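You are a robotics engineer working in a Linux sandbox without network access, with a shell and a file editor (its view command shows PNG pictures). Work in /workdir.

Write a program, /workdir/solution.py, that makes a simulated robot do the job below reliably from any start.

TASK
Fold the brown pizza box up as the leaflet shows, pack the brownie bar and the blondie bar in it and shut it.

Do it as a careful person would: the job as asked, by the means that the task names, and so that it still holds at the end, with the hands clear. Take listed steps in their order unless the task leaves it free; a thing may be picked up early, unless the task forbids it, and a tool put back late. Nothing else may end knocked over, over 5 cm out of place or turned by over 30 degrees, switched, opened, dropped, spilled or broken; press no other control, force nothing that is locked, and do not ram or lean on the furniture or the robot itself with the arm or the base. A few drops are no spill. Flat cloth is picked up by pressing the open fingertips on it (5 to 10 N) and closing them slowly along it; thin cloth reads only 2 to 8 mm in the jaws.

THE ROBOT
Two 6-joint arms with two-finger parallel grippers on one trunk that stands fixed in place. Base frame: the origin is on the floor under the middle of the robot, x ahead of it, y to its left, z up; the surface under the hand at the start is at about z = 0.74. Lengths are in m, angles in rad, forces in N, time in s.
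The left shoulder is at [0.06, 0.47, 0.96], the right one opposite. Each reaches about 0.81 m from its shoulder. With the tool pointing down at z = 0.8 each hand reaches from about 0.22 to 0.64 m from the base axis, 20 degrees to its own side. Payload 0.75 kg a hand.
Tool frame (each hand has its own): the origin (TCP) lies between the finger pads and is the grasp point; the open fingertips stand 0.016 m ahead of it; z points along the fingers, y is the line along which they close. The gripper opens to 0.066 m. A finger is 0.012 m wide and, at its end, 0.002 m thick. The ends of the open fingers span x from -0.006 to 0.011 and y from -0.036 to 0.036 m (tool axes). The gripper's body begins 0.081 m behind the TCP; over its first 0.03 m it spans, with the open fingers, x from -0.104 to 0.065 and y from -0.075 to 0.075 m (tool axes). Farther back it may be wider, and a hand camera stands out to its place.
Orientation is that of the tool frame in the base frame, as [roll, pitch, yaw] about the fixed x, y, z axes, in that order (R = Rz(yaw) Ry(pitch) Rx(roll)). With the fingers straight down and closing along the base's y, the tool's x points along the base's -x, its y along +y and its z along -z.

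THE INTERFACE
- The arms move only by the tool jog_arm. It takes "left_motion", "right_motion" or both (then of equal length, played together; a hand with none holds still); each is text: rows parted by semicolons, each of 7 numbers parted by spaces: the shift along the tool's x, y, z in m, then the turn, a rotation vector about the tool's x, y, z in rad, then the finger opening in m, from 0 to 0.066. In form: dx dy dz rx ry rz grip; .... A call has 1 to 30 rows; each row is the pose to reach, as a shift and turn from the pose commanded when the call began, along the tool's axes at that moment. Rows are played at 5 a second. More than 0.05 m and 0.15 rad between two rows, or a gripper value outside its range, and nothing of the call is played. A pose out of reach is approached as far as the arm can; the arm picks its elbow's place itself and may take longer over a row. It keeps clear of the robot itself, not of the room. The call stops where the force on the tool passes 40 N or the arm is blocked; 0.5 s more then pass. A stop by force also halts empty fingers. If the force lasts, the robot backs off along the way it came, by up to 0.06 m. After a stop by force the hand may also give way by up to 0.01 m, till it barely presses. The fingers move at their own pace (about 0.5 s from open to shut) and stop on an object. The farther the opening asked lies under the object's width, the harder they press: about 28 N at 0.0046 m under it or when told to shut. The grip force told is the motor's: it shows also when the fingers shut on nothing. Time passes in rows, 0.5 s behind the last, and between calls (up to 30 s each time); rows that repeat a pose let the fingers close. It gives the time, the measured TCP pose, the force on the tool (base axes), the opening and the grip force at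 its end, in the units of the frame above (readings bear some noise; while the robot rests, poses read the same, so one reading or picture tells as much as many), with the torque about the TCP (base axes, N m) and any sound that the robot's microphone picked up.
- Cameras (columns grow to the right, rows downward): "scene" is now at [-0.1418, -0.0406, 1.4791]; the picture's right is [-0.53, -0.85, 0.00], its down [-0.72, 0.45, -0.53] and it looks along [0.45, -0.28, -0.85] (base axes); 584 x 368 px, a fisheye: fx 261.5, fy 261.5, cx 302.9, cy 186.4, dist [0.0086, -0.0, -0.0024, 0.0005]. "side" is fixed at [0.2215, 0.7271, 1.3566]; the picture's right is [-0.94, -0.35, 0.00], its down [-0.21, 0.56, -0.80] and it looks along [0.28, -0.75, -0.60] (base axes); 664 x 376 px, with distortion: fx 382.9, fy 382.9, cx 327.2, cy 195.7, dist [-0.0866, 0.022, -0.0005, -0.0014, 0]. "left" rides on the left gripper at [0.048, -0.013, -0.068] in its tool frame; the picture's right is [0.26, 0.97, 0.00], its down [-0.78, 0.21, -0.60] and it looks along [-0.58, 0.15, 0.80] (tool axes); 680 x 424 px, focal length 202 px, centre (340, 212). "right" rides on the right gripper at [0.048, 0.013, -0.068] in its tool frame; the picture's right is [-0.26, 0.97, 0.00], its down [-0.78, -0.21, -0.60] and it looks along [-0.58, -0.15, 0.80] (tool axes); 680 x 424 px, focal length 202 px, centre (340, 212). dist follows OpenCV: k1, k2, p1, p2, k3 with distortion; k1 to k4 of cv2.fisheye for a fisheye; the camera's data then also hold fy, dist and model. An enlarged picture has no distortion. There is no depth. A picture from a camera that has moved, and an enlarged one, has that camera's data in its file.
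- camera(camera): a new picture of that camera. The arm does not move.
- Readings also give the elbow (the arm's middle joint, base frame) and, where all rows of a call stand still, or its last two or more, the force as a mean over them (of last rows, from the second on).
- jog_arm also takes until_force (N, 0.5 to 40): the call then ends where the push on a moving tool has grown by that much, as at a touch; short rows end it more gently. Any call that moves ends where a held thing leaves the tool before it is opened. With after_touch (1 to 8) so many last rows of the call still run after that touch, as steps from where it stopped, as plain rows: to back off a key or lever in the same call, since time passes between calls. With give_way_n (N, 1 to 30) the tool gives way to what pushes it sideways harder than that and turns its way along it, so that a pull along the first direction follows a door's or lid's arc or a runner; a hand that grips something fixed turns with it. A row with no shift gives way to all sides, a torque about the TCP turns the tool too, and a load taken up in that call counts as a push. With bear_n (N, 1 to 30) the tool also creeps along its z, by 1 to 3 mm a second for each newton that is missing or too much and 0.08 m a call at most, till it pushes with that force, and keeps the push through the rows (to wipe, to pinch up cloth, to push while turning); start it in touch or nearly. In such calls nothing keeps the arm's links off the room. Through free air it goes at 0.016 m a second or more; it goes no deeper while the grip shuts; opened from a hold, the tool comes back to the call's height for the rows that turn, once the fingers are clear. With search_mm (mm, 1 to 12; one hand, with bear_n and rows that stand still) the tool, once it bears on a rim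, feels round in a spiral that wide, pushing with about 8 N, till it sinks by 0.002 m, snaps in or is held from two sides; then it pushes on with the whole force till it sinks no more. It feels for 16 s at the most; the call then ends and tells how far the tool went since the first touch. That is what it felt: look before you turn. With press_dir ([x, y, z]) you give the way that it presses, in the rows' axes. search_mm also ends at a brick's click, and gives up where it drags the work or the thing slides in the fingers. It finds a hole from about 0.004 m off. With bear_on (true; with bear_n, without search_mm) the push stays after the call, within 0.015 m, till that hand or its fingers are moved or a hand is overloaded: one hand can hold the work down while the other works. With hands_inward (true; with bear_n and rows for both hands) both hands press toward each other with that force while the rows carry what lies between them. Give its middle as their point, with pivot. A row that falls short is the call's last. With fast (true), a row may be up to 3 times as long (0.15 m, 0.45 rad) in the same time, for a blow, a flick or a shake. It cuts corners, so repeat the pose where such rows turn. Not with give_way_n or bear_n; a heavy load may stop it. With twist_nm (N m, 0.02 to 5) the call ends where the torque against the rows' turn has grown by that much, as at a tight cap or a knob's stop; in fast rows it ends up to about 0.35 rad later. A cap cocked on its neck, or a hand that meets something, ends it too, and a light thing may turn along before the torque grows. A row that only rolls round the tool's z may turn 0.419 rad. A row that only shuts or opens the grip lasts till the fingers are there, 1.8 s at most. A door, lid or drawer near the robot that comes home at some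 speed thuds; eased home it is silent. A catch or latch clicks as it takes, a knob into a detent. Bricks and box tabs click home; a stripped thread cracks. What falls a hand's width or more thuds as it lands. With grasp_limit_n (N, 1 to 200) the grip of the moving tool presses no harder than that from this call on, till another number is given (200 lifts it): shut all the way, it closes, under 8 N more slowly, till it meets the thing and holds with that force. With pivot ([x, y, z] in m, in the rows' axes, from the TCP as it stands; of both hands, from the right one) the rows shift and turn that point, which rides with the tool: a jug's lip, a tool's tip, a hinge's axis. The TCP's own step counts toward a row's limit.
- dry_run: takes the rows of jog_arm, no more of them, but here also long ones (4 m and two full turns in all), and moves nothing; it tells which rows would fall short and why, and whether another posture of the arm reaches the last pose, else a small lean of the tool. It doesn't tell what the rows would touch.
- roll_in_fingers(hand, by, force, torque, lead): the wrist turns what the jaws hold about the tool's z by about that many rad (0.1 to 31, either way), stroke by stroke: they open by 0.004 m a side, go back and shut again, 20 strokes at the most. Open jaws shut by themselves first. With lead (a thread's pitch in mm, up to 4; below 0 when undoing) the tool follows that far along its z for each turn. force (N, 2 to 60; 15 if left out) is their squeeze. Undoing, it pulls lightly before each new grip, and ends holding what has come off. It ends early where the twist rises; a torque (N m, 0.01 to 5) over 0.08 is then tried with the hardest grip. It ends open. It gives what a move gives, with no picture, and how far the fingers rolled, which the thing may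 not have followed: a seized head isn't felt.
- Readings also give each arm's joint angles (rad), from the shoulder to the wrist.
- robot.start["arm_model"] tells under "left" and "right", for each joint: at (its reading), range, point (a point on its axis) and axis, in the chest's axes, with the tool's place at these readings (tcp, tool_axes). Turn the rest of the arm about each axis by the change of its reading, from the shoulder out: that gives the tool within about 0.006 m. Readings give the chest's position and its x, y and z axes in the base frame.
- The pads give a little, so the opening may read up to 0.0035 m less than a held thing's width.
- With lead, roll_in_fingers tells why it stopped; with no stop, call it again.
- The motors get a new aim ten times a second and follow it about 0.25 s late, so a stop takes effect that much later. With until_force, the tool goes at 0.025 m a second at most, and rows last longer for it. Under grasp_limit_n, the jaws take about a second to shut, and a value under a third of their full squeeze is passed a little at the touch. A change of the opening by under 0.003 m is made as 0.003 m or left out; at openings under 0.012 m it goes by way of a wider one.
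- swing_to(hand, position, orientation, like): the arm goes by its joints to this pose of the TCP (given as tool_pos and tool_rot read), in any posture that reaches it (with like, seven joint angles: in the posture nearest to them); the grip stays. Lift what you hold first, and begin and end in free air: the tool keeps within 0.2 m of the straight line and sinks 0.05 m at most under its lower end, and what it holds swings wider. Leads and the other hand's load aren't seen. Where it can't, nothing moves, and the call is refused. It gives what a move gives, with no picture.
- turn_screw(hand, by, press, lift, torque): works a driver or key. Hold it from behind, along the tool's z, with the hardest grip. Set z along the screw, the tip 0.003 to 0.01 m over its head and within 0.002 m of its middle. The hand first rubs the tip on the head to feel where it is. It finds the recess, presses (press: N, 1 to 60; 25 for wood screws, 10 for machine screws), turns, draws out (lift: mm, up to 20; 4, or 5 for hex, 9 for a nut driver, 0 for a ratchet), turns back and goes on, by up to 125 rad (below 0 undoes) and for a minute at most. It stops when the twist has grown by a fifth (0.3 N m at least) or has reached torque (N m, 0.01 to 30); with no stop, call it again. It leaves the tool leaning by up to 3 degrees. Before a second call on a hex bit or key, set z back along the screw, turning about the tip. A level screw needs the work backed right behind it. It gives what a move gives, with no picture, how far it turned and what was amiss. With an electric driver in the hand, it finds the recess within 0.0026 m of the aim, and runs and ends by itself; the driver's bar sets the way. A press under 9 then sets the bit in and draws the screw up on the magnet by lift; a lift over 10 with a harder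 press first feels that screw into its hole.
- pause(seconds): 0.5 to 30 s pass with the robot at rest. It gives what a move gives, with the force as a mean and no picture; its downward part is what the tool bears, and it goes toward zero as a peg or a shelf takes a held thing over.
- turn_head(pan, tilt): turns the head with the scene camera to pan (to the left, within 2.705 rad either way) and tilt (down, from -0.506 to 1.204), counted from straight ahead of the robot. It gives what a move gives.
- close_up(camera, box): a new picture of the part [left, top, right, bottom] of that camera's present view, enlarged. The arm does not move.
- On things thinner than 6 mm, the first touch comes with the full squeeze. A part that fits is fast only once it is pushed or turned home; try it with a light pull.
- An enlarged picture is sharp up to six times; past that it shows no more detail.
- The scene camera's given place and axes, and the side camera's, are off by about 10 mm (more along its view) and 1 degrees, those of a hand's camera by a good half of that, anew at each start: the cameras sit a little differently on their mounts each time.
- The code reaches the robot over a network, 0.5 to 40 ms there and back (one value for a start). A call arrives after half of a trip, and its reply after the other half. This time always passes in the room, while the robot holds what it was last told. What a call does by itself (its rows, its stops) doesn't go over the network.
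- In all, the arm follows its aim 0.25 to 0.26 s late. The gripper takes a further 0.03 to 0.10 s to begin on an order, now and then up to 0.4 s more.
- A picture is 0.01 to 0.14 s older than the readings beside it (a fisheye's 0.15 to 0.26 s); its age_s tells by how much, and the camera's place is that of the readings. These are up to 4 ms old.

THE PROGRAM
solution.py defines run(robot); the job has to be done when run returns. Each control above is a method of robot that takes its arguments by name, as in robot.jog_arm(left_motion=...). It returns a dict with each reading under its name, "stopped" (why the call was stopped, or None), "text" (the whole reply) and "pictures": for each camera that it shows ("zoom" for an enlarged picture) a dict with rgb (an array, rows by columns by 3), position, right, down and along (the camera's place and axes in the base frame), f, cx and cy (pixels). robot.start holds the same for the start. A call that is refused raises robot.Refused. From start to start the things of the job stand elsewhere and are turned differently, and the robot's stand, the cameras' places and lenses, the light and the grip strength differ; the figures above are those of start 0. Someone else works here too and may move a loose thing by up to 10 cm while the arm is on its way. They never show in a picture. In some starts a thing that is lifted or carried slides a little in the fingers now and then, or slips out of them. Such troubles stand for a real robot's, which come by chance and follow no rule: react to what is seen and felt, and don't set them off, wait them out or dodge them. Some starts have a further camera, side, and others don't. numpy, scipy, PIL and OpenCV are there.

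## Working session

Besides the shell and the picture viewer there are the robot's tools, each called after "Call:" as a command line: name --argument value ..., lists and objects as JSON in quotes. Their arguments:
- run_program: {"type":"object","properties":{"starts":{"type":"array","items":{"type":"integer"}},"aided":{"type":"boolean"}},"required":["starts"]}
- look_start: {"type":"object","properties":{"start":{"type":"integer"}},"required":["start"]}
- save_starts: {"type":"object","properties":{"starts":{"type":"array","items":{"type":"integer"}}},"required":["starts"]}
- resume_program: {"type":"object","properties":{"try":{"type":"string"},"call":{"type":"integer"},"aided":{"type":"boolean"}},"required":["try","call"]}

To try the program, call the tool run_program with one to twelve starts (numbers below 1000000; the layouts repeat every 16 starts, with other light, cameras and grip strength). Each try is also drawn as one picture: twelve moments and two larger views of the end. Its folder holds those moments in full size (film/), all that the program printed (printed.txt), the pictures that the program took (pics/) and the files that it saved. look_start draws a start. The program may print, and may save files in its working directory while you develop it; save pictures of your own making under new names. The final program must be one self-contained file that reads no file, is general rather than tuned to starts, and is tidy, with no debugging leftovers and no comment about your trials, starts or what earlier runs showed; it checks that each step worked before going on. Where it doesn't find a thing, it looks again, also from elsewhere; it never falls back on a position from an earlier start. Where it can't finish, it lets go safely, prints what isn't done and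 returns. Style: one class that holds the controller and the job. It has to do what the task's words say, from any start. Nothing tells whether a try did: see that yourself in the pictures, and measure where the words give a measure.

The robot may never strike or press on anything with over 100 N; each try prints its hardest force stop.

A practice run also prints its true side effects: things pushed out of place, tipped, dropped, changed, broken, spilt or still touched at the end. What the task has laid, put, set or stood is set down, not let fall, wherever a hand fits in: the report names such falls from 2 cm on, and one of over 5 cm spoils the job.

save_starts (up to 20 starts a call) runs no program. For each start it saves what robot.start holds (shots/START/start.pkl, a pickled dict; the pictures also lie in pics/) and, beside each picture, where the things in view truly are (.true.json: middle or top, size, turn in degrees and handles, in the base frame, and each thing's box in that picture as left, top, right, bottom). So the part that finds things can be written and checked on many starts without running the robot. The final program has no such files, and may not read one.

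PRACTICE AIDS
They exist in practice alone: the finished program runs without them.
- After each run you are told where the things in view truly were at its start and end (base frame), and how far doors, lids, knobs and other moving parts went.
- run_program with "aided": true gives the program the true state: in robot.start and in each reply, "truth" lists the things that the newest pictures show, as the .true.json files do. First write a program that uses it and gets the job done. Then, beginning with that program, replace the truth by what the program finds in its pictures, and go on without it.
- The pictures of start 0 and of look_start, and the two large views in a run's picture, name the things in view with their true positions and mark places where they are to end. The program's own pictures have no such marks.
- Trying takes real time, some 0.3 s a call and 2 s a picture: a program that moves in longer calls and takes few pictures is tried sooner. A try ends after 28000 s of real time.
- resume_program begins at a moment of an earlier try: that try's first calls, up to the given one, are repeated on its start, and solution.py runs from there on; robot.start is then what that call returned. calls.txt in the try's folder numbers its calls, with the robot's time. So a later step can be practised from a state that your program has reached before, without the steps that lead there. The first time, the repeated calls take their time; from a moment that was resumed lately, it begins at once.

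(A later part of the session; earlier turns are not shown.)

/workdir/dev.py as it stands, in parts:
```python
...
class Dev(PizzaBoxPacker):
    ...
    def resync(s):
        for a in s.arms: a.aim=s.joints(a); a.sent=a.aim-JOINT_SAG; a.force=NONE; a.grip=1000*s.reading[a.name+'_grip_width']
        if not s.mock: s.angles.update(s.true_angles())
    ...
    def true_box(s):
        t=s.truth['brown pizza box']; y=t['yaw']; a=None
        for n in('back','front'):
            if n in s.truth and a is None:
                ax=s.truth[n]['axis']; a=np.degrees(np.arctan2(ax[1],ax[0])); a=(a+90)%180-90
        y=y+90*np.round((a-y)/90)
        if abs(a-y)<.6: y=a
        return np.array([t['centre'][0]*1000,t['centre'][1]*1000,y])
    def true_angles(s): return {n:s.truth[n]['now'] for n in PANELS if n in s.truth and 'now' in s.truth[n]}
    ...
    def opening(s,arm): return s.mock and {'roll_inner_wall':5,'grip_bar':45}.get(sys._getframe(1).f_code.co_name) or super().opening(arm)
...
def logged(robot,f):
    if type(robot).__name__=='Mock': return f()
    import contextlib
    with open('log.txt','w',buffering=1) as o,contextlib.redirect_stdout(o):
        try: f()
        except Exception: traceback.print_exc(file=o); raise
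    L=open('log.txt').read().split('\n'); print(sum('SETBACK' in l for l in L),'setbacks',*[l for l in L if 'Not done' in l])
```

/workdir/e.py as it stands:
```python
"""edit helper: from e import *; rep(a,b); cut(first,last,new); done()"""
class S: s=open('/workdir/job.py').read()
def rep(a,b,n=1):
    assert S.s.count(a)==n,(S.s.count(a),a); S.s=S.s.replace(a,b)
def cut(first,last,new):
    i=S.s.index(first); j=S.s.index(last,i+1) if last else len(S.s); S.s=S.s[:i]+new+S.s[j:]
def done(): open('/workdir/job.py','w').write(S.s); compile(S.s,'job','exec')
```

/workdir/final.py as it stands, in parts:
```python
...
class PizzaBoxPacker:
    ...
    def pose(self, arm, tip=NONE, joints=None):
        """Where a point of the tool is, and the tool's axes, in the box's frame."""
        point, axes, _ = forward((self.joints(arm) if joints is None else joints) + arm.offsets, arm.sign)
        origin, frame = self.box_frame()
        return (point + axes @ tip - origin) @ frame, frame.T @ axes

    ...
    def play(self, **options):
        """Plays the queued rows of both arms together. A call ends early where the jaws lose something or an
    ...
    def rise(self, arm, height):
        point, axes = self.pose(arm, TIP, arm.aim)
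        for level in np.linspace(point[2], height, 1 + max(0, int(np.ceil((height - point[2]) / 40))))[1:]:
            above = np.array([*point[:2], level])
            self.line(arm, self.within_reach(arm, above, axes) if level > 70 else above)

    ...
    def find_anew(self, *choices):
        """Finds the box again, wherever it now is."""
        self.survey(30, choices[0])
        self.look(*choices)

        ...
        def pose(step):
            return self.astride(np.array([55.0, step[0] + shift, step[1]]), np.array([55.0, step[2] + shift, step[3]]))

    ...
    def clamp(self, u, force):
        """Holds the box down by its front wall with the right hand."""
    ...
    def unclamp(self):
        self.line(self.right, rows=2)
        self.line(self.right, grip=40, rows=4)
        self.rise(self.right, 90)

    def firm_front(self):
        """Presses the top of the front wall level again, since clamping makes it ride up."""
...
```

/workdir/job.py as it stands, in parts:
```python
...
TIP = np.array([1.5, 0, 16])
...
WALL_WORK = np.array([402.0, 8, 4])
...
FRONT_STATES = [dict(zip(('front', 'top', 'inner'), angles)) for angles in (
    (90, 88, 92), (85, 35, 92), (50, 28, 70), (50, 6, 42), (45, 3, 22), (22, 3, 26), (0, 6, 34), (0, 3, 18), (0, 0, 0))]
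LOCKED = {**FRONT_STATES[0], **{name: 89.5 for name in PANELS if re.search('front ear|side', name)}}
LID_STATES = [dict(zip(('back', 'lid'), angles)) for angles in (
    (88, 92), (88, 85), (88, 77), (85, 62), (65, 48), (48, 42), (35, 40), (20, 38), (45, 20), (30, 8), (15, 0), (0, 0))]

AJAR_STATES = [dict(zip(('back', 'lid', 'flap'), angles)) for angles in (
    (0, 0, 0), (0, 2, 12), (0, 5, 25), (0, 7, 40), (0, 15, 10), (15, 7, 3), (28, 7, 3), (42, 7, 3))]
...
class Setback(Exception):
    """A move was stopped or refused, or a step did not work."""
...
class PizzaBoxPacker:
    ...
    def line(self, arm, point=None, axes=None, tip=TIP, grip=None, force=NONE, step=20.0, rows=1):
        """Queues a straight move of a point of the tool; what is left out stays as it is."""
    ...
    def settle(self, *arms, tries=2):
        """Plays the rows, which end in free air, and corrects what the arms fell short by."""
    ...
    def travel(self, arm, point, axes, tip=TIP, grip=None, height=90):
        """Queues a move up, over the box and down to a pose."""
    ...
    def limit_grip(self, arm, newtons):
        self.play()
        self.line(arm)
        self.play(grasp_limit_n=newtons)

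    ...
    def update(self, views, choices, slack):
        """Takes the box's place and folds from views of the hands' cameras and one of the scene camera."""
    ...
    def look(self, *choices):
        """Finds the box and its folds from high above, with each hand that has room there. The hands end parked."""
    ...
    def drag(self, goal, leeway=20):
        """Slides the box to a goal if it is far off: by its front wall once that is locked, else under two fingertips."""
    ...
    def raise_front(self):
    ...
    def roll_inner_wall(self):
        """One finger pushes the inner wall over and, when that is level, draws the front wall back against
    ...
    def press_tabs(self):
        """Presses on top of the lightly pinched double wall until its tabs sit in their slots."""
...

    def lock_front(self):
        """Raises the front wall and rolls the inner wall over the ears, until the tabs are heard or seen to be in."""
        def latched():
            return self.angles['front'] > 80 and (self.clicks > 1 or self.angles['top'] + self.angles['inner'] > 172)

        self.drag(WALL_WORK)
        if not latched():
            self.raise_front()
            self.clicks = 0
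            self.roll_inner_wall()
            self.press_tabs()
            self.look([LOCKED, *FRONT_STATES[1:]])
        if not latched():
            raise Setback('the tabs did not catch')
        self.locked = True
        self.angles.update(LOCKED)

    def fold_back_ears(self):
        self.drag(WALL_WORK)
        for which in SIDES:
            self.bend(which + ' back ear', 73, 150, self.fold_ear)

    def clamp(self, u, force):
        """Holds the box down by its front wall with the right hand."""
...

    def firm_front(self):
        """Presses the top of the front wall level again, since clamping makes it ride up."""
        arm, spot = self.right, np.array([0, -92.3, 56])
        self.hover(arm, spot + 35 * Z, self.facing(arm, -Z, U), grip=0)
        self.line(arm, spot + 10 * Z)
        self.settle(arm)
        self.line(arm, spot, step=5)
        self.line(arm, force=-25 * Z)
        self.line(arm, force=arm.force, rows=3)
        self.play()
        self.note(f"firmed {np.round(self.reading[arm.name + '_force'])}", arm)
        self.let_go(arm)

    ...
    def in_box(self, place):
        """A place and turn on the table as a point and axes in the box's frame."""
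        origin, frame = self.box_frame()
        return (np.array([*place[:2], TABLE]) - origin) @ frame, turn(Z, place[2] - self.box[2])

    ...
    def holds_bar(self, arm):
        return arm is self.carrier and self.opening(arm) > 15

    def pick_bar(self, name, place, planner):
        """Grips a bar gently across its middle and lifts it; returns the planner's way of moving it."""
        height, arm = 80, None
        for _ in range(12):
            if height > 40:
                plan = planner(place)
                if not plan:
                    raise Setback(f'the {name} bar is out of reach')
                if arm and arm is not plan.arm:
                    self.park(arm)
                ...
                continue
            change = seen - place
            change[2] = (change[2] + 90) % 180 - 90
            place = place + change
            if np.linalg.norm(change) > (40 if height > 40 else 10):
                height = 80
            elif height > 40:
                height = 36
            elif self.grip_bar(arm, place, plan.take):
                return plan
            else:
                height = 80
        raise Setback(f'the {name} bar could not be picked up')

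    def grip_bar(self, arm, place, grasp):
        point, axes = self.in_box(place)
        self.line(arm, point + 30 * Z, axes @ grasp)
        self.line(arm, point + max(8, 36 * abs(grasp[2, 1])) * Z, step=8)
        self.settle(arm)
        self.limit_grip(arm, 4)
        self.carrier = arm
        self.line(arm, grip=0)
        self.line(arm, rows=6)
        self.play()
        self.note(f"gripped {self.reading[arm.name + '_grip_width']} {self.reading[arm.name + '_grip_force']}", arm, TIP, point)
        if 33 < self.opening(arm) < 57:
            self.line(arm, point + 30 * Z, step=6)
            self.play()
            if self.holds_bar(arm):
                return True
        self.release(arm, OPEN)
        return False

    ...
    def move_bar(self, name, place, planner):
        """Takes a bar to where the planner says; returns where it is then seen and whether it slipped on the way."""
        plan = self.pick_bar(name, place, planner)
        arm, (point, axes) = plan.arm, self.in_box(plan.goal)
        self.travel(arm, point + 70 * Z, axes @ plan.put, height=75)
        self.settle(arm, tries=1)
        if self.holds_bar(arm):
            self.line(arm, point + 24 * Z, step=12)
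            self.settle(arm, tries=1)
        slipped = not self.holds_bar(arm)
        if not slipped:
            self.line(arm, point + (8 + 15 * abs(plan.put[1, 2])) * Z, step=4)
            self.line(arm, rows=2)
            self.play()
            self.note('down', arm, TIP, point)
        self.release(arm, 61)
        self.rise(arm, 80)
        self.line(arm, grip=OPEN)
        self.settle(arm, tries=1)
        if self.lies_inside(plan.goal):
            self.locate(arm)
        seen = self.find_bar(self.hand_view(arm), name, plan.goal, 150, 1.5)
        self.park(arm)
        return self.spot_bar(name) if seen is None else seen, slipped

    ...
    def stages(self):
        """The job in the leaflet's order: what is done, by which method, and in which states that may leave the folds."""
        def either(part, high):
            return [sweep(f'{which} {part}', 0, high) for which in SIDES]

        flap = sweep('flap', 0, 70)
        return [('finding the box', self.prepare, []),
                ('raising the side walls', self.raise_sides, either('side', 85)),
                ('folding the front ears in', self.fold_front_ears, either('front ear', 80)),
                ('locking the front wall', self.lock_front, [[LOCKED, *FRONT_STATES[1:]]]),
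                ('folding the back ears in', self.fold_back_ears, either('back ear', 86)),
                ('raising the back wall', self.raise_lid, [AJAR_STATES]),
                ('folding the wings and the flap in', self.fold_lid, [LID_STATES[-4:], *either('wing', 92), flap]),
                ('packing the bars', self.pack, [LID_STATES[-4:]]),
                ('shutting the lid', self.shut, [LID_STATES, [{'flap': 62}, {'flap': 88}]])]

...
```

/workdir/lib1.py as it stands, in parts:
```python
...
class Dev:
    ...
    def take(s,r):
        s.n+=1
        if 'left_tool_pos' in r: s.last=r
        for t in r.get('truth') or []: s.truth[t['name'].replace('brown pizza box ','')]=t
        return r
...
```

```bash
cd /workdir && cat > solution.py <<'EOF'
import sys; sys.path.insert(0,'/workdir')
from dev import *
def go(robot):
    s=Dev(robot,'079_start129/stage3'); arm=s.right; s.resync(); s.clicks=0
    def show(tag):
        A=s.true_angles(); print(tag,'fti %.1f %.1f %.1f'%(A['front'],A['top'],A['inner']),'open %.1f'%s.opening(arm),'clicks',s.clicks,'z',s.pose(arm,TIP)[0],np.round(s.reading['right_force']),s.true_box()-s.box)
    s.find_anew([LOCKED])
    show('start')
    for k in range(2):
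        s.firm_front(); s.play(); show('firmed')
    for u in (68,-56,0):
        s.clamp(u,15); show('clamped'); s.unclamp(); s.play(); show('after')
def run(robot):
    logged(robot,lambda:go(robot))
    print(open('log.txt').read())
EOF
```

```text
(no output)
```

Call:
resume_program --try "078_start129" --call 171 --aided true

```text
start 129: the program ran to its end; ended at 413 s after 38 calls; force stops 0; side effects: none; picture: runs/085_start129/film.png
truly, at the start (base frame, m): brown pizza box middle [0.434, 0.038, 0.741], turned 12.0 degrees; brownie bar middle [0.328, -0.312, 0.75], turned 1.0 degrees; brown pizza box inside top [0.434, 0.039, 0.742], turned 12.0 degrees; blondie bar middle [0.521, -0.363, 0.75], turned 18.0 degrees; brown pizza box left side middle [0.319, 0.014, 0.741], turned to 0.0 degrees (shut 90.0, open 0.0); brown pizza box left back ear middle [0.295, 0.131, 0.741], turned to 0.0 degrees (shut 90.0, open 0.0); brown pizza box left front ear middle [0.345, -0.105, 0.741], turned to -0.0 degrees (shut 90.0, open 0.0); brown pizza box back wall middle [0.409, 0.156, 0.741], turned to -0.0 degrees (shut 90.0, open 0.0); brown pizza box front wall middle [0.459, -0.08, 0.741], turned to -0.0 degrees (shut 90.0, open 0.0); brown pizza box wall top middle [0.465, -0.108, 0.741], turned to -0.0 degrees (shut 90.0, open 0.0); brown pizza box inner wall middle [0.471, -0.135, 0.741], turned to -0.0 degrees (shut 90.0, open 0.0); brown pizza box left lid wing middle [0.278, 0.252, 0.741], turned to 0.0 degrees (shut 90.0, open 0.0); brown pizza box right side middle [0.548, 0.063, 0.741], turned to 0.0 degrees (shut 90.0, open 0.0); brown pizza box lid middle [0.384, 0.271, 0.741], turned to 0.0 degrees (shut 90.0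, open 0.0); brown pizza box right back ear middle [0.523, 0.18, 0.741], turned to 0.0 degrees (shut 90.0, open 0.0); brown pizza box right front ear middle [0.573, -0.056, 0.741], turned to -0.0 degrees (shut 90.0, open 0.0)
truly, at the end (base frame, m): brown pizza box middle [0.401, 0.008, 0.741], turned 8.0 degrees; brownie bar middle [0.328, -0.312, 0.75], turned 1.0 degrees; brown pizza box inside top [0.401, 0.009, 0.742], turned 8.0 degrees; blondie bar middle [0.521, -0.363, 0.75], turned 18.0 degrees; brown pizza box wall top middle [0.414, -0.084, 0.793], turned to 84.3 degrees (shut 90.0, open 0.0); brown pizza box inner wall middle [0.413, -0.081, 0.768], turned to 94.9 degrees (shut 90.0, open 0.0); brown pizza box front wall middle [0.414, -0.086, 0.767], turned to 89.5 degrees (shut 90.0, open 0.0); brown pizza box right side middle [0.491, 0.02, 0.767], turned to 89.2 degrees (shut 90.0, open 0.0); brown pizza box left side middle [0.31, -0.005, 0.767], turned to 89.2 degrees (shut 90.0, open 0.0); brown pizza box back wall middle [0.384, 0.128, 0.741], turned to -0.0 degrees (shut 90.0, open 0.0); brown pizza box right back ear middle [0.475, 0.139, 0.767], turned to -0.5 degrees (shut 90.0, open 0.0); brown pizza box left back ear middle [0.294, 0.114, 0.767], turned to -0.5 degrees (shut 90.0, open 0.0); brown pizza box lid flap middle [0.353, 0.355, 0.741], turned to 0.0 degrees (shut 90.0, open 0.0); brown pizza box lid middle [0.368, 0.243, 0.741], turned to 0.0 degrees (shut 90.0, open 0.0); leaflet middle [0.726, -0.063, 0.873], turned -94.0 degrees; brown pizza box left lid wing middle [0.261, 0.232, 0.741], turned to 0.2 degrees (shut 90.0, open 0.0)
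truly, parts that move: brown pizza box left side turns from 90 (shut) to 0 (open) degrees: 0 at the start, 0 to 89.2 on the way, 89.2 at the end; brown pizza box left back ear turns from 90 (shut) to 0 (open) degrees: 0 at the start, -0.5 to 0 on the way, -0.5 at the end; brown pizza box left front ear turns from 90 (shut) to 0 (open) degrees: -0 at the start, -0 to 89.8 on the way, 89.6 at the end; brown pizza box back wall turns from 90 (shut) to 0 (open) degrees: -0 at the start, -0.8 to 0.1 on the way, -0 at the end; brown pizza box front wall turns from 90 (shut) to 0 (open) degrees: -0 at the start, -0 to 90.3 on the way, 89.5 at the end; brown pizza box wall top turns from 90 (shut) to 0 (open) degrees: -0 at the start, -0 to 89.7 on the way, 84.3 at the end; brown pizza box inner wall turns from 90 (shut) to 0 (open) degrees: -0 at the start, -0 to 104.3 on the way, 94.9 at the end; brown pizza box left lid wing turns from 90 (shut) to 0 (open) degrees: 0 at the start, 0 to 0.2 on the way, 0.2 at the end
0 setbacks
box 0.87 [398.    4.    8.5] front=90 top=75 inner=104 FS=89 FFE=90 NS=89 NFE=90 BOX [ 7.  -6.5  1. ]
  fit#184 find_anew 1080/1105  dbox [-1.9  1.2 -0.9] true-fit [ 7.9 -2.2 -0.1] top:86/75 inner:94/104 FFE:84/90 NFE:81/90
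start fti 89.6 74.7 104.3 open 66.1 clicks 0 z [-117.5 -321.7  264.1] [4. 2. 1.] [ 7.9 -2.2 -0.1]
  fit#187 hover 565/616  dbox [-1.6  1.2  0. ] true-fit [ 9.5 -3.4 -0.1] top:86/75 inner:94/104 FFE:84/90 NFE:81/90
SOUND 189 heard: click, click
firmed [-2. -4. 25.] [ -0.1 -92.3  55.7] top=89 inner=91 BOX [10.1 -4.  -0.1]
firmed fti 89.5 88.4 90.8 open 0.0 clicks 2 z [  0.6 -90.6  89.8] [ 0. -0. -2.] [10.1 -4.  -0.1]
  fit#193 hover 564/605  dbox [ 0.6 -0.6 -0. ] true-fit [ 9.5 -3.5 -0.1] inner:94/91 FFE:84/90 NFE:81/90
firmed [ 1.  2. 28.] [  3.1 -92.3  55.7] 
firmed fti 89.5 88.4 90.8 open 0.0 clicks 2 z [  2.3 -92.3  92.2] [ 0.  0. -2.] [ 8.9 -5.9 -0.1]
clamped fti 89.7 88.7 91.9 open 5.6 clicks 2 z [ 65.8 -90.2  32.6] [ 1. -1. 16.] [ 7.9  0.1 -0.1]
after fti 89.5 87.2 92.0 open 40.6 clicks 2 z [ 63.6 -88.4  88.2] [ 0.  0. -2.] [ 7.9  0.1 -0.1]
clamped fti 89.5 87.1 93.4 open 5.6 clicks 2 z [-56.8 -94.8  32.7] [ 4.  4. 11.] [ 7.9 -1.9 -0.1]
after fti 89.5 85.7 93.5 open 40.6 clicks 2 z [-56.1 -93.5  91.7] [ 0.  0. -2.] [ 6.9 -2.9  0.5]
clamped fti 90.0 85.7 94.8 open 5.3 clicks 2 z [ -1.9 -90.5  32. ] [-3. -5. 17.] [6.9 1.1 0.5]
after fti 89.5 84.3 94.9 open 40.3 clicks 2 z [ -3.1 -88.2  90.3] [-0.  0. -3.] [6.9 1.1 0.5]
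```

```bash
cd /workdir && cp job.py job_v9.py && cat > tmp/ed.py <<'EOF'
from e import *
cut('    def lock_front(self):','    def fold_back_ears(self):','''    def lock_front(self):
        """Raises the front wall, rolls the inner wall over the ears and presses its tabs in. Tabs that hold
        the wall up but have not clicked are pressed again."""
        def stands():
            return self.angles['front'] > 80 and (self.clicks > 1 or self.angles['top'] + self.angles['inner'] > 172)

        self.drag(WALL_WORK)
        if not stands():
            self.raise_front()
            self.clicks = 0
            self.roll_inner_wall()
            self.press_tabs()
            self.look(LOCK_STATES)
        for u in (0, -45, 45):
            if stands() and self.clicks < 2:
                self.firm_front(u)
                self.look(LOCK_STATES)
        if not stands():
            raise Setback('the tabs did not catch')
        self.locked = True
        self.angles.update(LOCKED)

''')
rep("self.lock_front, [[LOCKED, *FRONT_STATES[1:]]]),","self.lock_front, [LOCK_STATES]),")
rep("LID_STATES = [dict(zip(('back', 'lid')","LOCK_STATES = [LOCKED, *FRONT_STATES[1:]]\nLID_STATES = [dict(zip(('back', 'lid')")
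rep('''    def firm_front(self):
        """Presses the top of the front wall level again, since clamping makes it ride up."""
        arm, spot = self.right, np.array([0, -92.3, 56])''','''    def firm_front(self, u=0):
        """Presses the top of the front wall level. Clamping makes it ride up."""
        arm, spot = self.right, np.array([u, -92.3, 56])''')
rep("(30, 8), (15, 0), (0, 0))]\n\nAJAR","(30, 8), (15, 0), (0, 0))]\nAJAR")
rep('''        """Grips a bar gently across its middle and lifts it; returns the planner's way of moving it."""''',
    '''        """Grips a bar gently across its middle and lifts it; returns the planner's way of moving it, with
        the fingertips' height above the bar's underside."""''')
rep("elif self.grip_bar(arm, place, plan.take):","elif self.grip_bar(place, plan):")
cut('    def grip_bar(self, arm, place, grasp):','        self.limit_grip(arm, 4)','''    def grip_bar(self, place, plan):
        arm, (point, axes) = plan.arm, self.in_box(place)
        goal = point + max(8, 36 * abs(plan.take[2, 1])) * Z
        self.line(arm, point + 30 * Z, axes @ plan.take)
        self.line(arm, goal, step=8)
        self.settle(arm)
        if self.pose(arm, TIP)[0][2] > goal[2] + 3:
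            self.line(arm, goal)
''')
rep('''        if 33 < self.opening(arm) < 57:
''','''        plan.height = max(8, self.pose(arm, TIP)[0][2])
        if 33 < self.opening(arm) < 57:
''')
rep('''        self.travel(arm, point + 70 * Z, axes @ plan.put, height=75)
        self.settle(arm, tries=1)
        if self.holds_bar(arm):
            self.line(arm, point + 24 * Z, step=12)''','''        height = plan.height + 15 * abs(plan.put[1, 2])
        self.travel(arm, point + (height + 65) * Z, axes @ plan.put, height=min(height + 69, 89))
        self.settle(arm, tries=1)
        if self.holds_bar(arm):
            self.line(arm, point + (height + 15) * Z, step=12)''')
rep("self.line(arm, point + (8 + 15 * abs(plan.put[1, 2])) * Z, step=4)","self.line(arm, point + height * Z, step=4)")
done()
EOF
PYTHONPATH=. python3 tmp/ed.py && diff job_v9.py job.py | head -120; grep -h "^down" runs/07*/log.txt runs/06*/log.txt | sed 's/.*err \[\([^]]*\)\].*/\1/' | awk '{print $3}' | sort -n | tr '\n' ' '
```

```text
82a83
> LOCK_STATES = [LOCKED, *FRONT_STATES[1:]]
85d85
< 
1225,1226c1225,1227
<         """Raises the front wall and rolls the inner wall over the ears, until the tabs are heard or seen to be in."""
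<         def latched():
---
>         """Raises the front wall, rolls the inner wall over the ears and presses its tabs in. Tabs that hold
>         the wall up but have not clicked are pressed again."""
>         def stands():
1230c1231
<         if not latched():
---
>         if not stands():
1235,1236c1236,1241
<             self.look([LOCKED, *FRONT_STATES[1:]])
<         if not latched():
---
>             self.look(LOCK_STATES)
>         for u in (0, -45, 45):
>             if stands() and self.clicks < 2:
>                 self.firm_front(u)
>                 self.look(LOCK_STATES)
>         if not stands():
1260,1262c1265,1267
<     def firm_front(self):
<         """Presses the top of the front wall level again, since clamping makes it ride up."""
<         arm, spot = self.right, np.array([0, -92.3, 56])
---
>     def firm_front(self, u=0):
>         """Presses the top of the front wall level. Clamping makes it ride up."""
>         arm, spot = self.right, np.array([u, -92.3, 56])
1441c1446,1447
<         """Grips a bar gently across its middle and lifts it; returns the planner's way of moving it."""
---
>         """Grips a bar gently across its middle and lifts it; returns the planner's way of moving it, with
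>         the fingertips' height above the bar's underside."""
1465c1471
<             elif self.grip_bar(arm, place, plan.take):
---
>             elif self.grip_bar(place, plan):
1471,1474c1477,1481
<     def grip_bar(self, arm, place, grasp):
<         point, axes = self.in_box(place)
<         self.line(arm, point + 30 * Z, axes @ grasp)
<         self.line(arm, point + max(8, 36 * abs(grasp[2, 1])) * Z, step=8)
---
>     def grip_bar(self, place, plan):
>         arm, (point, axes) = plan.arm, self.in_box(place)
>         goal = point + max(8, 36 * abs(plan.take[2, 1])) * Z
>         self.line(arm, point + 30 * Z, axes @ plan.take)
>         self.line(arm, goal, step=8)
1475a1483,1484
>         if self.pose(arm, TIP)[0][2] > goal[2] + 3:
>             self.line(arm, goal)
1481a1491
>         plan.height = max(8, self.pose(arm, TIP)[0][2])
1500c1510,1511
<         self.travel(arm, point + 70 * Z, axes @ plan.put, height=75)
---
>         height = plan.height + 15 * abs(plan.put[1, 2])
>         self.travel(arm, point + (height + 65) * Z, axes @ plan.put, height=min(height + 69, 89))
1503c1514
<             self.line(arm, point + 24 * Z, step=12)
---
>             self.line(arm, point + (height + 15) * Z, step=12)
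1507c1518
<             self.line(arm, point + (8 + 15 * abs(plan.put[1, 2])) * Z, step=4)
---
>             self.line(arm, point + height * Z, step=4)
1686c1697
<                 ('locking the front wall', self.lock_front, [[LOCKED, *FRONT_STATES[1:]]]),
---
>                 ('locking the front wall', self.lock_front, [LOCK_STATES]),
5.2 5.3 5.8 6. 6.1 6.2 6.6 6.8 6.8 6.8 6.8 7. 7.1 7.1 7.2 7.2 7.3 7.3 7.3 7.5 7.6 7.6 7.6 7.7 7.8 7.9 7.9 7.9 8. 8. 8. 8. 8. 8. 8.1 8.2 8.2 8.2 8.3 8.3 8.3 8.4 8.4 8.5 8.5 8.5 8.6 8.6 8.7 8.7 8.7 8.7 8.7 8.8 8.8 8.8 8.8 8.8 8.8 8.9 8.9 9. 9. 9.1 9.1 9.2 9.3 9.3 9.3 9.3 9.3 9.4 9.4 9.4 9.4 9.4 9.5 9.5 9.5 9.5 9.6 9.6 9.6 9.6 9.6 9.7 9.7 9.7 9.7 9.8 9.8 9.8 9.8 9.9 10. 10. 10. 10.1 10.1 10.1 10.2 10.2 10.2 10.2 10.2 10.3 10.3 10.3 10.3 10.3 10.4 10.5 10.5 10.5 10.5 10.5 10.5 10.6 10.6 10.7 10.7 10.7 10.7 10.7 10.8 10.8 10.8 10.9 10.9 10.9 11. 11.1 11.1 11.2 11.3 11.3 11.3 11.4 11.4 11.4 11.4 11.5 11.6 11.6 11.7 11.7 11.7 11.7 11.8 11.8 11.8 11.8 11.9 11.9 12. 12. 12. 12.1 12.1 12.2 12.4 12.4 12.4 12.5 12.5 12.5 13.1 13.6 13.6 13.6 14. 14.2 14.6 14.8 15.1 15.4 16.5 
```

```bash
cd /workdir && cat > tmp/ed.py <<'EOF'
from e import *
rep('''        self.travel(arm, point + (height + 65) * Z, axes @ plan.put, height=min(height + 69, 89))
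''','''        self.rise(arm, height + 68)
        self.travel(arm, point + (height + 68) * Z, axes @ plan.put, height=0)
''')
done()
EOF
PYTHONPATH=. python3 tmp/ed.py && python3 build.py dev && cat mk.sh && ./mk.sh 0 9 14 15 2>&1 | tail -60 | cut -c1-220
```

```text
#!/bin/bash
cd /workdir; printf '%s\n' "$@" | xargs -P2 -I{} sh -c 'python3 mock.py {} 2>&1 | tr -s " " > tmp/m{}.txt'
for n in "$@"; do echo "== $n"; grep -v "fold_ear 1[0-9] \|pry.* [3-9] call\|pry.* 1[0-9] call\|right flap\|\[407.7\|\[420.2" tmp/m$n.txt; done
== 0
hands pinch_fold/fold_ear 8 call 110 row 29 [440. 103. 761.] [468. -51. 789.] [([-104., 22., -81.]), ([ 35., 75., -108.])]
leaflet grip_bar/pick_bar 23 call 322 row 4 [ 321. 334. 1015.] [ 527. -301. 746.] [-104. -22. -81.]
time 791 calls 364
== 9
WARN moved brownie [ 586. -208. 26.5] 53
hands pinch_fold/fold_ear 8 call 157 row 29 [440. 103. 761.] [468. -51. 789.] [([-104., 22., -81.]), ([ 35., 75., -108.])]
time 856 calls 411
== 14
WARN moved brownie [ 594. -220. 25.1] 53
hands pinch_fold/fold_ear 8 call 158 row 29 [440. 103. 761.] [468. -51. 789.] [([-104., 22., -81.]), ([ 35., 75., -108.])]
time 861 calls 412
== 15
hands pinch_fold/fold_ear 8 call 110 row 29 [440. 103. 761.] [468. -51. 789.] [([-104., 22., -81.]), ([ 35., 75., -108.])]
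leaflet pick_bar/move_bar 1 call 316 row 13 [ 321. 334. 1015.] [ 635. -274. 852.] [ -6. -33. 10.]
leaflet grip_bar/pick_bar 1 call 323 row 1 [ 321. 334. 1015.] [ 653. -254. 786.] [-52. -11. -94.]
leaflet limit_grip/grip_bar 1 call 324 row 0 [ 321. 334. 1015.] [ 650. -268. 768.] [-26. -22. -81.]
leaflet move_bar/pack_bar 1 call 328 row 4 [ 321. 334. 1015.] [ 631. -244. 827.] [-91. 0. -81.]
time 792 calls 364
```

Call:
run_program --starts '[144,145,146,147,148,149,150,151,152,153,158,159]' --aided true

```text
start 144: the program ran to its end; ended at 828 s after 393 calls; force stops 0; side effects: none; picture: runs/086_start144/film.png
truly, at the start (base frame, m): brown pizza box middle [0.379, -0.023, 0.741], turned 23.0 degrees; brownie bar middle [0.297, -0.291, 0.75], turned 17.0 degrees; brown pizza box inside top [0.379, -0.022, 0.742], turned 23.0 degrees; blondie bar middle [0.534, -0.29, 0.75], turned 3.0 degrees; brown pizza box back wall middle [0.331, 0.088, 0.741], turned to -0.0 degrees (shut 90.0, open 0.0); brown pizza box left side middle [0.272, -0.069, 0.741], turned to 0.0 degrees (shut 90.0, open 0.0); brown pizza box left back ear middle [0.225, 0.041, 0.741], turned to 0.0 degrees (shut 90.0, open 0.0); brown pizza box right side middle [0.487, 0.023, 0.741], turned to 0.0 degrees (shut 90.0, open 0.0); brown pizza box front wall middle [0.427, -0.134, 0.741], turned to -0.0 degrees (shut 90.0, open 0.0); brown pizza box right back ear middle [0.439, 0.133, 0.741], turned to 0.0 degrees (shut 90.0, open 0.0); brown pizza box wall top middle [0.438, -0.16, 0.741], turned to -0.0 degrees (shut 90.0, open 0.0); brown pizza box left front ear middle [0.32, -0.181, 0.741], turned to -0.0 degrees (shut 90.0, open 0.0); brown pizza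 box right front ear middle [0.534, -0.088, 0.741], turned to -0.0 degrees (shut 90.0, open 0.0); brown pizza box inner wall middle [0.449, -0.186, 0.741], turned to -0.0 degrees (shut 90.0, open 0.0); brown pizza box lid middle [0.285, 0.195, 0.741], turned to 0.0 degrees (shut 90.0, open 0.0); brown pizza box left lid wing middle [0.184, 0.156, 0.741], turned to 0.0 degrees (shut 90.0, open 0.0)
truly, at the end (base frame, m): brown pizza box middle [0.406, -0.04, 0.741], turned 9.0 degrees; brownie bar middle [0.404, 0.003, 0.752], turned 9.0 degrees; brown pizza box inside top [0.406, -0.039, 0.742], turned 9.0 degrees; blondie bar middle [0.414, -0.07, 0.752], turned 9.0 degrees; brown pizza box wall top middle [0.421, -0.131, 0.793], turned to 87.0 degrees (shut 90.0, open 0.0); brown pizza box left front ear middle [0.36, -0.141, 0.767], turned to 89.6 degrees (shut 90.0, open 0.0); brown pizza box front wall middle [0.421, -0.134, 0.767], turned to 89.5 degrees (shut 90.0, open 0.0); brown pizza box lid flap middle [0.42, -0.125, 0.771], turned to 87.4 degrees (shut 90.0, open 0.0); brown pizza box inner wall middle [0.42, -0.129, 0.768], turned to 92.2 degrees (shut 90.0, open 0.0); brown pizza box right front ear middle [0.482, -0.121, 0.767], turned to 89.6 degrees (shut 90.0, open 0.0); brown pizza box left lid wing middle [0.32, -0.052, 0.772], turned to 91.2 degrees (shut 90.0, open 0.0); brown pizza box left side middle [0.316, -0.055, 0.767], turned to 89.6 degrees (shut 90.0, open 0.0); brown pizza box lid middle [0.405, -0.035, 0.793], turned to 92.4 degrees (shut 90.0, open 0.0); brown pizza box back wall middle [0.39, 0.054, 0.767], turned to 87.7 degrees (shut 90.0, open 0.0); brown pizza box left back ear middle [0.328, 0.041, 0.767], turned to 89.5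 degrees (shut 90.0, open 0.0); brown pizza box right back ear middle [0.453, 0.061, 0.767], turned to 89.5 degrees (shut 90.0, open 0.0)
truly, parts that move: brown pizza box back wall turns from 90 (shut) to 0 (open) degrees: -0 at the start, -0.2 to 90.5 on the way, 87.7 at the end; brown pizza box left side turns from 90 (shut) to 0 (open) degrees: 0 at the start, 0 to 141.1 on the way, 89.6 at the end; brown pizza box left back ear turns from 90 (shut) to 0 (open) degrees: 0 at the start, -7 to 149.7 on the way, 89.5 at the end; brown pizza box right side turns from 90 (shut) to 0 (open) degrees: 0 at the start, 0 to 144.6 on the way, 89.5 at the end; brown pizza box front wall turns from 90 (shut) to 0 (open) degrees: -0 at the start, -0.1 to 90.5 on the way, 89.5 at the end; brown pizza box right back ear turns from 90 (shut) to 0 (open) degrees: 0 at the start, -13.9 to 152.3 on the way, 89.5 at the end; brown pizza box wall top turns from 90 (shut) to 0 (open) degrees: -0 at the start, -0 to 91.9 on the way, 87 at the end; brown pizza box left front ear turns from 90 (shut) to 0 (open) degrees: -0 at the start, -7.1 to 134.3 on the way, 89.6 at the end
0 setbacks

start 145: the program ran to its end; ended at 818 s after 394 calls; force stops 0; side effects: none; picture: runs/086_start145/film.png
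truly, at the start (base frame, m): brown pizza box middle [0.434, 0.038, 0.741], turned 12.0 degrees; brownie bar middle [0.328, -0.312, 0.75], turned 1.0 degrees; brown pizza box inside top [0.434, 0.039, 0.742], turned 12.0 degrees; blondie bar middle [0.521, -0.363, 0.75], turned 18.0 degrees; brown pizza box left side middle [0.319, 0.014, 0.741], turned to 0.0 degrees (shut 90.0, open 0.0); brown pizza box left front ear middle [0.345, -0.105, 0.741], turned to -0.0 degrees (shut 90.0, open 0.0); brown pizza box left back ear middle [0.295, 0.131, 0.741], turned to 0.0 degrees (shut 90.0, open 0.0); brown pizza box front wall middle [0.459, -0.08, 0.741], turned to -0.0 degrees (shut 90.0, open 0.0); brown pizza box back wall middle [0.409, 0.156, 0.741], turned to -0.0 degrees (shut 90.0, open 0.0); brown pizza box wall top middle [0.465, -0.108, 0.741], turned to -0.0 degrees (shut 90.0, open 0.0); brown pizza box inner wall middle [0.471, -0.135, 0.741], turned to -0.0 degrees (shut 90.0, open 0.0); brown pizza box right side middle [0.548, 0.063, 0.741], turned to 0.0 degrees (shut 90.0, open 0.0); brown pizza box right front ear middle [0.573, -0.056, 0.741], turned to -0.0 degrees (shut 90.0, open 0.0); brown pizza box right back ear middle [0.523, 0.18, 0.741], turned to 0.0 degrees (shut 90.0, open 0.0); brown pizza box left lid wing middle [0.278, 0.252, 0.741], turned to 0.0 degrees (shut 90.0, open 0.0); brown pizza box lid middle [0.384, 0.271, 0.741], turned to 0.0 degrees (shut 90.0, open 0.0)
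truly, at the end (base frame, m): brown pizza box middle [0.417, -0.04, 0.741], turned 11.0 degrees; brownie bar middle [0.409, 0.002, 0.752], turned 11.0 degrees; brown pizza box inside top [0.416, -0.039, 0.742], turned 11.0 degrees; blondie bar middle [0.419, -0.07, 0.752], turned 11.0 degrees; brown pizza box left front ear middle [0.372, -0.143, 0.767], turned to 89.6 degrees (shut 90.0, open 0.0); brown pizza box wall top middle [0.433, -0.132, 0.793], turned to 86.0 degrees (shut 90.0, open 0.0); brown pizza box front wall middle [0.434, -0.134, 0.767], turned to 89.5 degrees (shut 90.0, open 0.0); brown pizza box inner wall middle [0.433, -0.129, 0.768], turned to 93.2 degrees (shut 90.0, open 0.0); brown pizza box lid flap middle [0.432, -0.126, 0.766], turned to 87.3 degrees (shut 90.0, open 0.0); brown pizza box right front ear middle [0.494, -0.12, 0.767], turned to 89.6 degrees (shut 90.0, open 0.0); brown pizza box left lid wing middle [0.331, -0.055, 0.77], turned to 91.3 degrees (shut 90.0, open 0.0); brown pizza box left side middle [0.327, -0.057, 0.767], turned to 89.4 degrees (shut 90.0, open 0.0); brown pizza box back wall middle [0.399, 0.053, 0.767], turned to 88.7 degrees (shut 90.0, open 0.0); brown pizza box left back ear middle [0.337, 0.039, 0.767], turned to 89.5 degrees (shut 90.0, open 0.0); brown pizza box lid middle [0.416, -0.036, 0.791], turned to 92.8 degrees (shut 90.0, open 0.0); brown pizza box right back ear middle [0.462, 0.062, 0.767], turned to 89.5 degrees (shut 90.0, open 0.0)
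truly, parts that move: brown pizza box left side turns from 90 (shut) to 0 (open) degrees: 0 at the start, 0 to 141.9 on the way, 89.4 at the end; brown pizza box left front ear turns from 90 (shut) to 0 (open) degrees: -0 at the start, -8.9 to 134.7 on the way, 89.6 at the end; brown pizza box left back ear turns from 90 (shut) to 0 (open) degrees: 0 at the start, -8.9 to 149 on the way, 89.5 at the end; brown pizza box front wall turns from 90 (shut) to 0 (open) degrees: -0 at the start, -0.2 to 93.5 on the way, 89.5 at the end; brown pizza box back wall turns from 90 (shut) to 0 (open) degrees: -0 at the start, -0.6 to 90.5 on the way, 88.7 at the end; brown pizza box wall top turns from 90 (shut) to 0 (open) degrees: -0 at the start, -0 to 89.7 on the way, 86 at the end; brown pizza box inner wall turns from 90 (shut) to 0 (open) degrees: -0 at the start, -0 to 131.9 on the way, 93.2 at the end; brown pizza box right side turns from 90 (shut) to 0 (open) degrees: 0 at the start, 0 to 144.9 on the way, 89.3 at the end
0 setbacks

start 146: the program ran to its end; ended at 828 s after 399 calls; force stops 0; side effects: none; picture: runs/086_start146/film.png
truly, at the start (base frame, m): brown pizza box middle [0.359, -0.051, 0.741], turned 2.0 degrees; brownie bar middle [0.309, -0.322, 0.75], turned 11.0 degrees; brown pizza box inside top [0.359, -0.05, 0.742], turned 2.0 degrees; blondie bar middle [0.451, -0.327, 0.75], turned 1.0 degrees; brown pizza box left side middle [0.242, -0.055, 0.741], turned to 0.0 degrees (shut 90.0, open 0.0); brown pizza box left back ear middle [0.237, 0.064, 0.741], turned to 0.0 degrees (shut 90.0, open 0.0); brown pizza box back wall middle [0.354, 0.07, 0.741], turned to -0.0 degrees (shut 90.0, open 0.0); brown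 pizza box left front ear middle [0.247, -0.177, 0.741], turned to -0.0 degrees (shut 90.0, open 0.0); brown pizza box front wall middle [0.364, -0.171, 0.741], turned to -0.0 degrees (shut 90.0, open 0.0); brown pizza box wall top middle [0.365, -0.2, 0.741], turned to -0.0 degrees (shut 90.0, open 0.0); brown pizza box right side middle [0.476, -0.046, 0.741], turned to 0.0 degrees (shut 90.0, open 0.0); brown pizza box inner wall middle [0.366, -0.228, 0.741], turned to -0.0 degrees (shut 90.0, open 0.0); brown pizza box right back ear middle [0.471, 0.074, 0.741], turned to 0.0 degrees (shut 90.0, open 0.0); brown pizza box left lid wing middle [0.241, 0.186, 0.741], turned to 0.0 degrees (shut 90.0, open 0.0); brown pizza box lid middle [0.349, 0.187, 0.741], turned to 0.0 degrees (shut 90.0, open 0.0); brown pizza box right front ear middle [0.48, -0.168, 0.741], turned to -0.0 degrees (shut 90.0, open 0.0)
truly, at the end (base frame, m): brown pizza box middle [0.406, -0.038, 0.741], turned 10.0 degrees; brownie bar middle [0.401, 0.005, 0.752], turned 10.0 degrees; brown pizza box inside top [0.406, -0.037, 0.742], turned 10.0 degrees; blondie bar middle [0.407, -0.067, 0.752], turned 10.0 degrees; brown pizza box left front ear middle [0.36, -0.14, 0.767], turned to 89.6 degrees (shut 90.0, open 0.0); brown pizza box wall top middle [0.422, -0.13, 0.793], turned to 85.8 degrees (shut 90.0, open 0.0); brown pizza box front wall middle [0.422, -0.132, 0.767], turned to 89.5 degrees (shut 90.0, open 0.0); brown pizza box inner wall middle [0.421, -0.127, 0.768], turned to 93.4 degrees (shut 90.0, open 0.0); brown pizza box lid flap middle [0.421, -0.124, 0.766], turned to 89.0 degrees (shut 90.0, open 0.0); brown pizza box right front ear middle [0.483, -0.119,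 0.767], turned to 89.6 degrees (shut 90.0, open 0.0); brown pizza box left lid wing middle [0.32, -0.053, 0.769], turned to 91.6 degrees (shut 90.0, open 0.0); brown pizza box left side middle [0.316, -0.054, 0.767], turned to 89.3 degrees (shut 90.0, open 0.0); brown pizza box back wall middle [0.39, 0.055, 0.767], turned to 90.3 degrees (shut 90.0, open 0.0); brown pizza box lid middle [0.405, -0.035, 0.79], turned to 91.3 degrees (shut 90.0, open 0.0); brown pizza box left back ear middle [0.328, 0.042, 0.767], turned to 89.8 degrees (shut 90.0, open 0.0); brown pizza box right back ear middle [0.453, 0.063, 0.767], turned to 89.8 degrees (shut 90.0, open 0.0)
truly, parts that move: brown pizza box left side turns from 90 (shut) to 0 (open) degrees: 0 at the start, 0 to 142.5 on the way, 89.3 at the end; brown pizza box left back ear turns from 90 (shut) to 0 (open) degrees: 0 at the start, -9.9 to 149 on the way, 89.8 at the end; brown pizza box back wall turns from 90 (shut) to 0 (open) degrees: -0 at the start, -0.6 to 90.5 on the way, 90.3 at the end; brown pizza box left front ear turns from 90 (shut) to 0 (open) degrees: -0 at the start, -9.9 to 135.2 on the way, 89.6 at the end; brown pizza box front wall turns from 90 (shut) to 0 (open) degrees: -0 at the start, -0.2 to 95.5 on the way, 89.5 at the end; brown pizza box wall top turns from 90 (shut) to 0 (open) degrees: -0 at the start, -0 to 90.9 on the way, 85.8 at the end; brown pizza box right side turns from 90 (shut) to 0 (open) degrees: 0 at the start, 0 to 144.3 on the way, 89.3 at the end; brown pizza box inner wall turns from 90 (shut) to 0 (open) degrees: -0 at the start, -0 to 131.4 on the way, 93.4 at the end
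0 setbacks

start 147: the program ran to its end; ended at 946 s after 457 calls; force stops 0; side effects: none; picture: runs/086_start147/film.png
truly, at the start (base frame, m): brown pizza box middle [0.314, 0.155, 0.741], turned 40.0 degrees; brownie bar middle [0.482, -0.091, 0.75], turned 43.0 degrees; brown pizza box inside top [0.313, 0.156, 0.742], turned 40.0 degrees; blondie bar middle [0.623, -0.092, 0.75], turned 31.0 degrees; brown pizza box front wall middle [0.392, 0.063, 0.741], turned to -0.0 degrees (shut 90.0, open 0.0); brown pizza box left side middle [0.224, 0.08, 0.741], turned to 0.0 degrees (shut 90.0, open 0.0); brown pizza box right side middle [0.404, 0.23, 0.741], turned to 0.0 degrees (shut 90.0, open 0.0); brown pizza box wall top middle [0.41, 0.041, 0.741], turned to -0.0 degrees (shut 90.0, open 0.0); brown pizza box back wall middle [0.236, 0.248, 0.741], turned to -0.0 degrees (shut 90.0, open 0.0); brown pizza box left front ear middle [0.303, -0.013, 0.741], turned to -0.0 degrees (shut 90.0, open 0.0); brown pizza box inner wall middle [0.428, 0.019, 0.741], turned to -0.0 degrees (shut 90.0, open 0.0); brown pizza box right front ear middle [0.482, 0.137, 0.741], turned to -0.0 degrees (shut 90.0, open 0.0); brown pizza box left back ear middle [0.147, 0.172, 0.741], turned to 0.0 degrees (shut 90.0, open 0.0); brown pizza box right back ear middle [0.326, 0.322, 0.741], turned to 0.0 degrees (shut 90.0, open 0.0); brown pizza box lid middle [0.161, 0.337, 0.741], turned to 0.0 degrees (shut 90.0, open 0.0); brown pizza box left lid wing middle [0.076, 0.27, 0.741], turned to 0.0 degrees (shut 90.0, open 0.0)
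truly, at the end (base frame, m): brown pizza box middle [0.41, -0.037, 0.741], turned 11.0 degrees; brownie bar middle [0.417, 0.003, 0.752], turned 11.0 degrees; brown pizza box inside top [0.409, -0.036, 0.742], turned 11.0 degrees; blondie bar middle [0.426, -0.065, 0.752], turned 11.0 degrees; brown pizza box left front ear middle [0.366, -0.14, 0.767], turned to 89.6 degrees (shut 90.0, open 0.0); brown pizza box wall top middle [0.427, -0.128, 0.793], turned to 89.1 degrees (shut 90.0, open 0.0); brown pizza box front wall middle [0.428, -0.13, 0.767], turned to 89.5 degrees (shut 90.0, open 0.0); brown pizza box lid flap middle [0.426, -0.123, 0.769], turned to 89.7 degrees (shut 90.0, open 0.0); brown pizza box inner wall middle [0.427, -0.125, 0.767], turned to 90.1 degrees (shut 90.0, open 0.0); leaflet middle [0.553, 0.503, 0.873], turned -55.0 degrees; brown pizza box right front ear middle [0.488, -0.116, 0.767], turned to 89.6 degrees (shut 90.0, open 0.0); brown pizza box left lid wing middle [0.324, -0.054, 0.771], turned to 91.1 degrees (shut 90.0, open 0.0); brown pizza box left side middle [0.32, -0.055, 0.767], turned to 89.2 degrees (shut 90.0, open 0.0); brown pizza box lid middle [0.409, -0.034, 0.792], turned to 90.5 degrees (shut 90.0, open 0.0); brown pizza box back wall middle [0.392, 0.056, 0.767], turned to 90.0 degrees (shut 90.0, open 0.0); brown pizza box left back ear middle [0.33, 0.041, 0.767], turned to 89.6 degrees (shut 90.0, open 0.0)
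truly, parts that move: brown pizza box front wall turns from 90 (shut) to 0 (open) degrees: -0 at the start, -0.2 to 90.5 on the way, 89.5 at the end; brown pizza box left side turns from 90 (shut) to 0 (open) degrees: 0 at the start, 0 to 140.1 on the way, 89.2 at the end; brown pizza box right side turns from 90 (shut) to 0 (open) degrees: 0 at the start, 0 to 142 on the way, 89.2 at the end; brown pizza box wall top turns from 90 (shut) to 0 (open) degrees: -0 at the start, -0 to 90.6 on the way, 89.1 at the end; brown pizza box back wall turns from 90 (shut) to 0 (open) degrees: -0 at the start, -1.5 to 90.5 on the way, 90 at the end; brown pizza box left front ear turns from 90 (shut) to 0 (open) degrees: -0 at the start, -3 to 134.1 on the way, 89.6 at the end; brown pizza box inner wall turns from 90 (shut) to 0 (open) degrees: -0 at the start, -0 to 131.6 on the way, 90.1 at the end; brown pizza box right front ear turns from 90 (shut) to 0 (open) degrees: -0 at the start, -8.8 to 135.5 on the way, 89.6 at the end
0 setbacks

start 148: the program ran to its end; ended at 816 s after 386 calls; force stops 0; side effects: none; picture: runs/086_start148/film.png
truly, at the start (base frame, m): brown pizza box middle [0.343, -0.025, 0.741], turned -17.0 degrees; brownie bar middle [0.293, -0.313, 0.75], turned 20.0 degrees; brown pizza box inside top [0.343, -0.024, 0.742], turned -17.0 degrees; blondie bar middle [0.483, -0.318, 0.75], turned -19.0 degrees; brown pizza box left side middle [0.231, 0.009, 0.741], turned to 0.0 degrees (shut 90.0, open 0.0); brown pizza box front wall middle [0.308, -0.14, 0.741], turned to -0.0 degrees (shut 90.0, open 0.0); brown pizza box left front ear middle [0.196, -0.107, 0.741], turned to -0.0 degrees (shut 90.0, open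 0.0); brown pizza box wall top middle [0.3, -0.168, 0.741], turned to -0.0 degrees (shut 90.0, open 0.0); brown pizza box back wall middle [0.378, 0.091, 0.741], turned to -0.0 degrees (shut 90.0, open 0.0); brown pizza box left back ear middle [0.266, 0.124, 0.741], turned to 0.0 degrees (shut 90.0, open 0.0); brown pizza box inner wall middle [0.291, -0.194, 0.741], turned to -0.0 degrees (shut 90.0, open 0.0); brown pizza box right side middle [0.455, -0.059, 0.741], turned to 0.0 degrees (shut 90.0, open 0.0); brown pizza box right front ear middle [0.419, -0.175, 0.741], turned to -0.0 degrees (shut 90.0, open 0.0); brown pizza box right back ear middle [0.489, 0.056, 0.741], turned to 0.0 degrees (shut 90.0, open 0.0); brown pizza box lid middle [0.412, 0.203, 0.741], turned to 0.0 degrees (shut 90.0, open 0.0); brown pizza box left lid wing middle [0.309, 0.238, 0.741], turned to 0.0 degrees (shut 90.0, open 0.0)
truly, at the end (base frame, m): brown pizza box middle [0.404, -0.044, 0.741], turned 9.0 degrees; brownie bar middle [0.403, -0.002, 0.752], turned 9.0 degrees; brown pizza box inside top [0.404, -0.043, 0.742], turned 9.0 degrees; blondie bar middle [0.412, -0.073, 0.752], turned 10.0 degrees; brown pizza box wall top middle [0.419, -0.135, 0.793], turned to 86.8 degrees (shut 90.0, open 0.0); brown pizza box left front ear middle [0.358, -0.145, 0.767], turned to 89.6 degrees (shut 90.0, open 0.0); brown pizza box front wall middle [0.419, -0.138, 0.767], turned to 89.5 degrees (shut 90.0, open 0.0); brown pizza box inner wall middle [0.419, -0.133, 0.768], turned to 92.3 degrees (shut 90.0, open 0.0); brown pizza box lid flap middle [0.418, -0.13, 0.766], turned to 89.0 degrees (shut 90.0, open 0.0); brown pizza box right front ear middle [0.48, -0.125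, 0.767], turned to 89.6 degrees (shut 90.0, open 0.0); brown pizza box left lid wing middle [0.318, -0.058, 0.769], turned to 91.3 degrees (shut 90.0, open 0.0); brown pizza box left side middle [0.314, -0.059, 0.767], turned to 89.4 degrees (shut 90.0, open 0.0); brown pizza box lid middle [0.403, -0.041, 0.79], turned to 91.3 degrees (shut 90.0, open 0.0); brown pizza box back wall middle [0.388, 0.049, 0.767], turned to 90.3 degrees (shut 90.0, open 0.0); brown pizza box left back ear middle [0.326, 0.037, 0.767], turned to 89.8 degrees (shut 90.0, open 0.0); brown pizza box right back ear middle [0.452, 0.057, 0.767], turned to 89.8 degrees (shut 90.0, open 0.0)
truly, parts that move: brown pizza box left side turns from 90 (shut) to 0 (open) degrees: 0 at the start, 0 to 143.9 on the way, 89.4 at the end; brown pizza box front wall turns from 90 (shut) to 0 (open) degrees: -0 at the start, -0.2 to 90.5 on the way, 89.5 at the end; brown pizza box left front ear turns from 90 (shut) to 0 (open) degrees: -0 at the start, -12.7 to 134.4 on the way, 89.6 at the end; brown pizza box wall top turns from 90 (shut) to 0 (open) degrees: -0 at the start, -0 to 89.9 on the way, 86.8 at the end; brown pizza box back wall turns from 90 (shut) to 0 (open) degrees: -0 at the start, -0.2 to 90.5 on the way, 90.3 at the end; brown pizza box left back ear turns from 90 (shut) to 0 (open) degrees: 0 at the start, -12.7 to 149.5 on the way, 89.8 at the end; brown pizza box inner wall turns from 90 (shut) to 0 (open) degrees: -0 at the start, -0.1 to 132 on the way, 92.3 at the end; brown pizza box right side turns from 90 (shut) to 0 (open) degrees: 0 at the start, 0 to 143.6 on the way, 89.3 at the end
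0 setbacks

start 149: the program ran to its end; ended at 827 s after 389 calls; force stops 0; side effects: none; picture: runs/086_start149/film.png
truly, at the start (base frame, m): brown pizza box middle [0.396, -0.021, 0.741], turned -16.0 degrees; brownie bar middle [0.284, -0.301, 0.75], turned 9.0 degrees; brown pizza box inside top [0.397, -0.02, 0.742], turned -16.0 degrees; blondie bar middle [0.453, -0.312, 0.75], turned 29.0 degrees; brown pizza box left side middle [0.284, 0.011, 0.741], turned to 0.0 degrees (shut 90.0, open 0.0); brown pizza box back wall middle [0.429, 0.095, 0.741], turned to -0.0 degrees (shut 90.0, open 0.0); brown pizza box left back ear middle [0.317, 0.127, 0.741], turned to 0.0 degrees (shut 90.0, open 0.0); brown pizza box front wall middle [0.363, -0.137, 0.741], turned to -0.0 degrees (shut 90.0, open 0.0); brown pizza box left front ear middle [0.251, -0.106, 0.741], turned to -0.0 degrees (shut 90.0, open 0.0); brown pizza box right side middle [0.509, -0.053, 0.741], turned to 0.0 degrees (shut 90.0, open 0.0); brown pizza box right back ear middle [0.541, 0.063, 0.741], turned to 0.0 degrees (shut 90.0, open 0.0); brown pizza box wall top middle [0.355, -0.164, 0.741], turned to -0.0 degrees (shut 90.0, open 0.0); brown pizza box lid middle [0.461, 0.208, 0.741], turned to 0.0 degrees (shut 90.0, open 0.0); brown pizza box left lid wing middle [0.358, 0.241, 0.741], turned to 0.0 degrees (shut 90.0, open 0.0); brown pizza box inner wall middle [0.348, -0.191, 0.741], turned to -0.0 degrees (shut 90.0, open 0.0); brown pizza box right front ear middle [0.475, -0.17, 0.741], turned to -0.0 degrees (shut 90.0, open 0.0)
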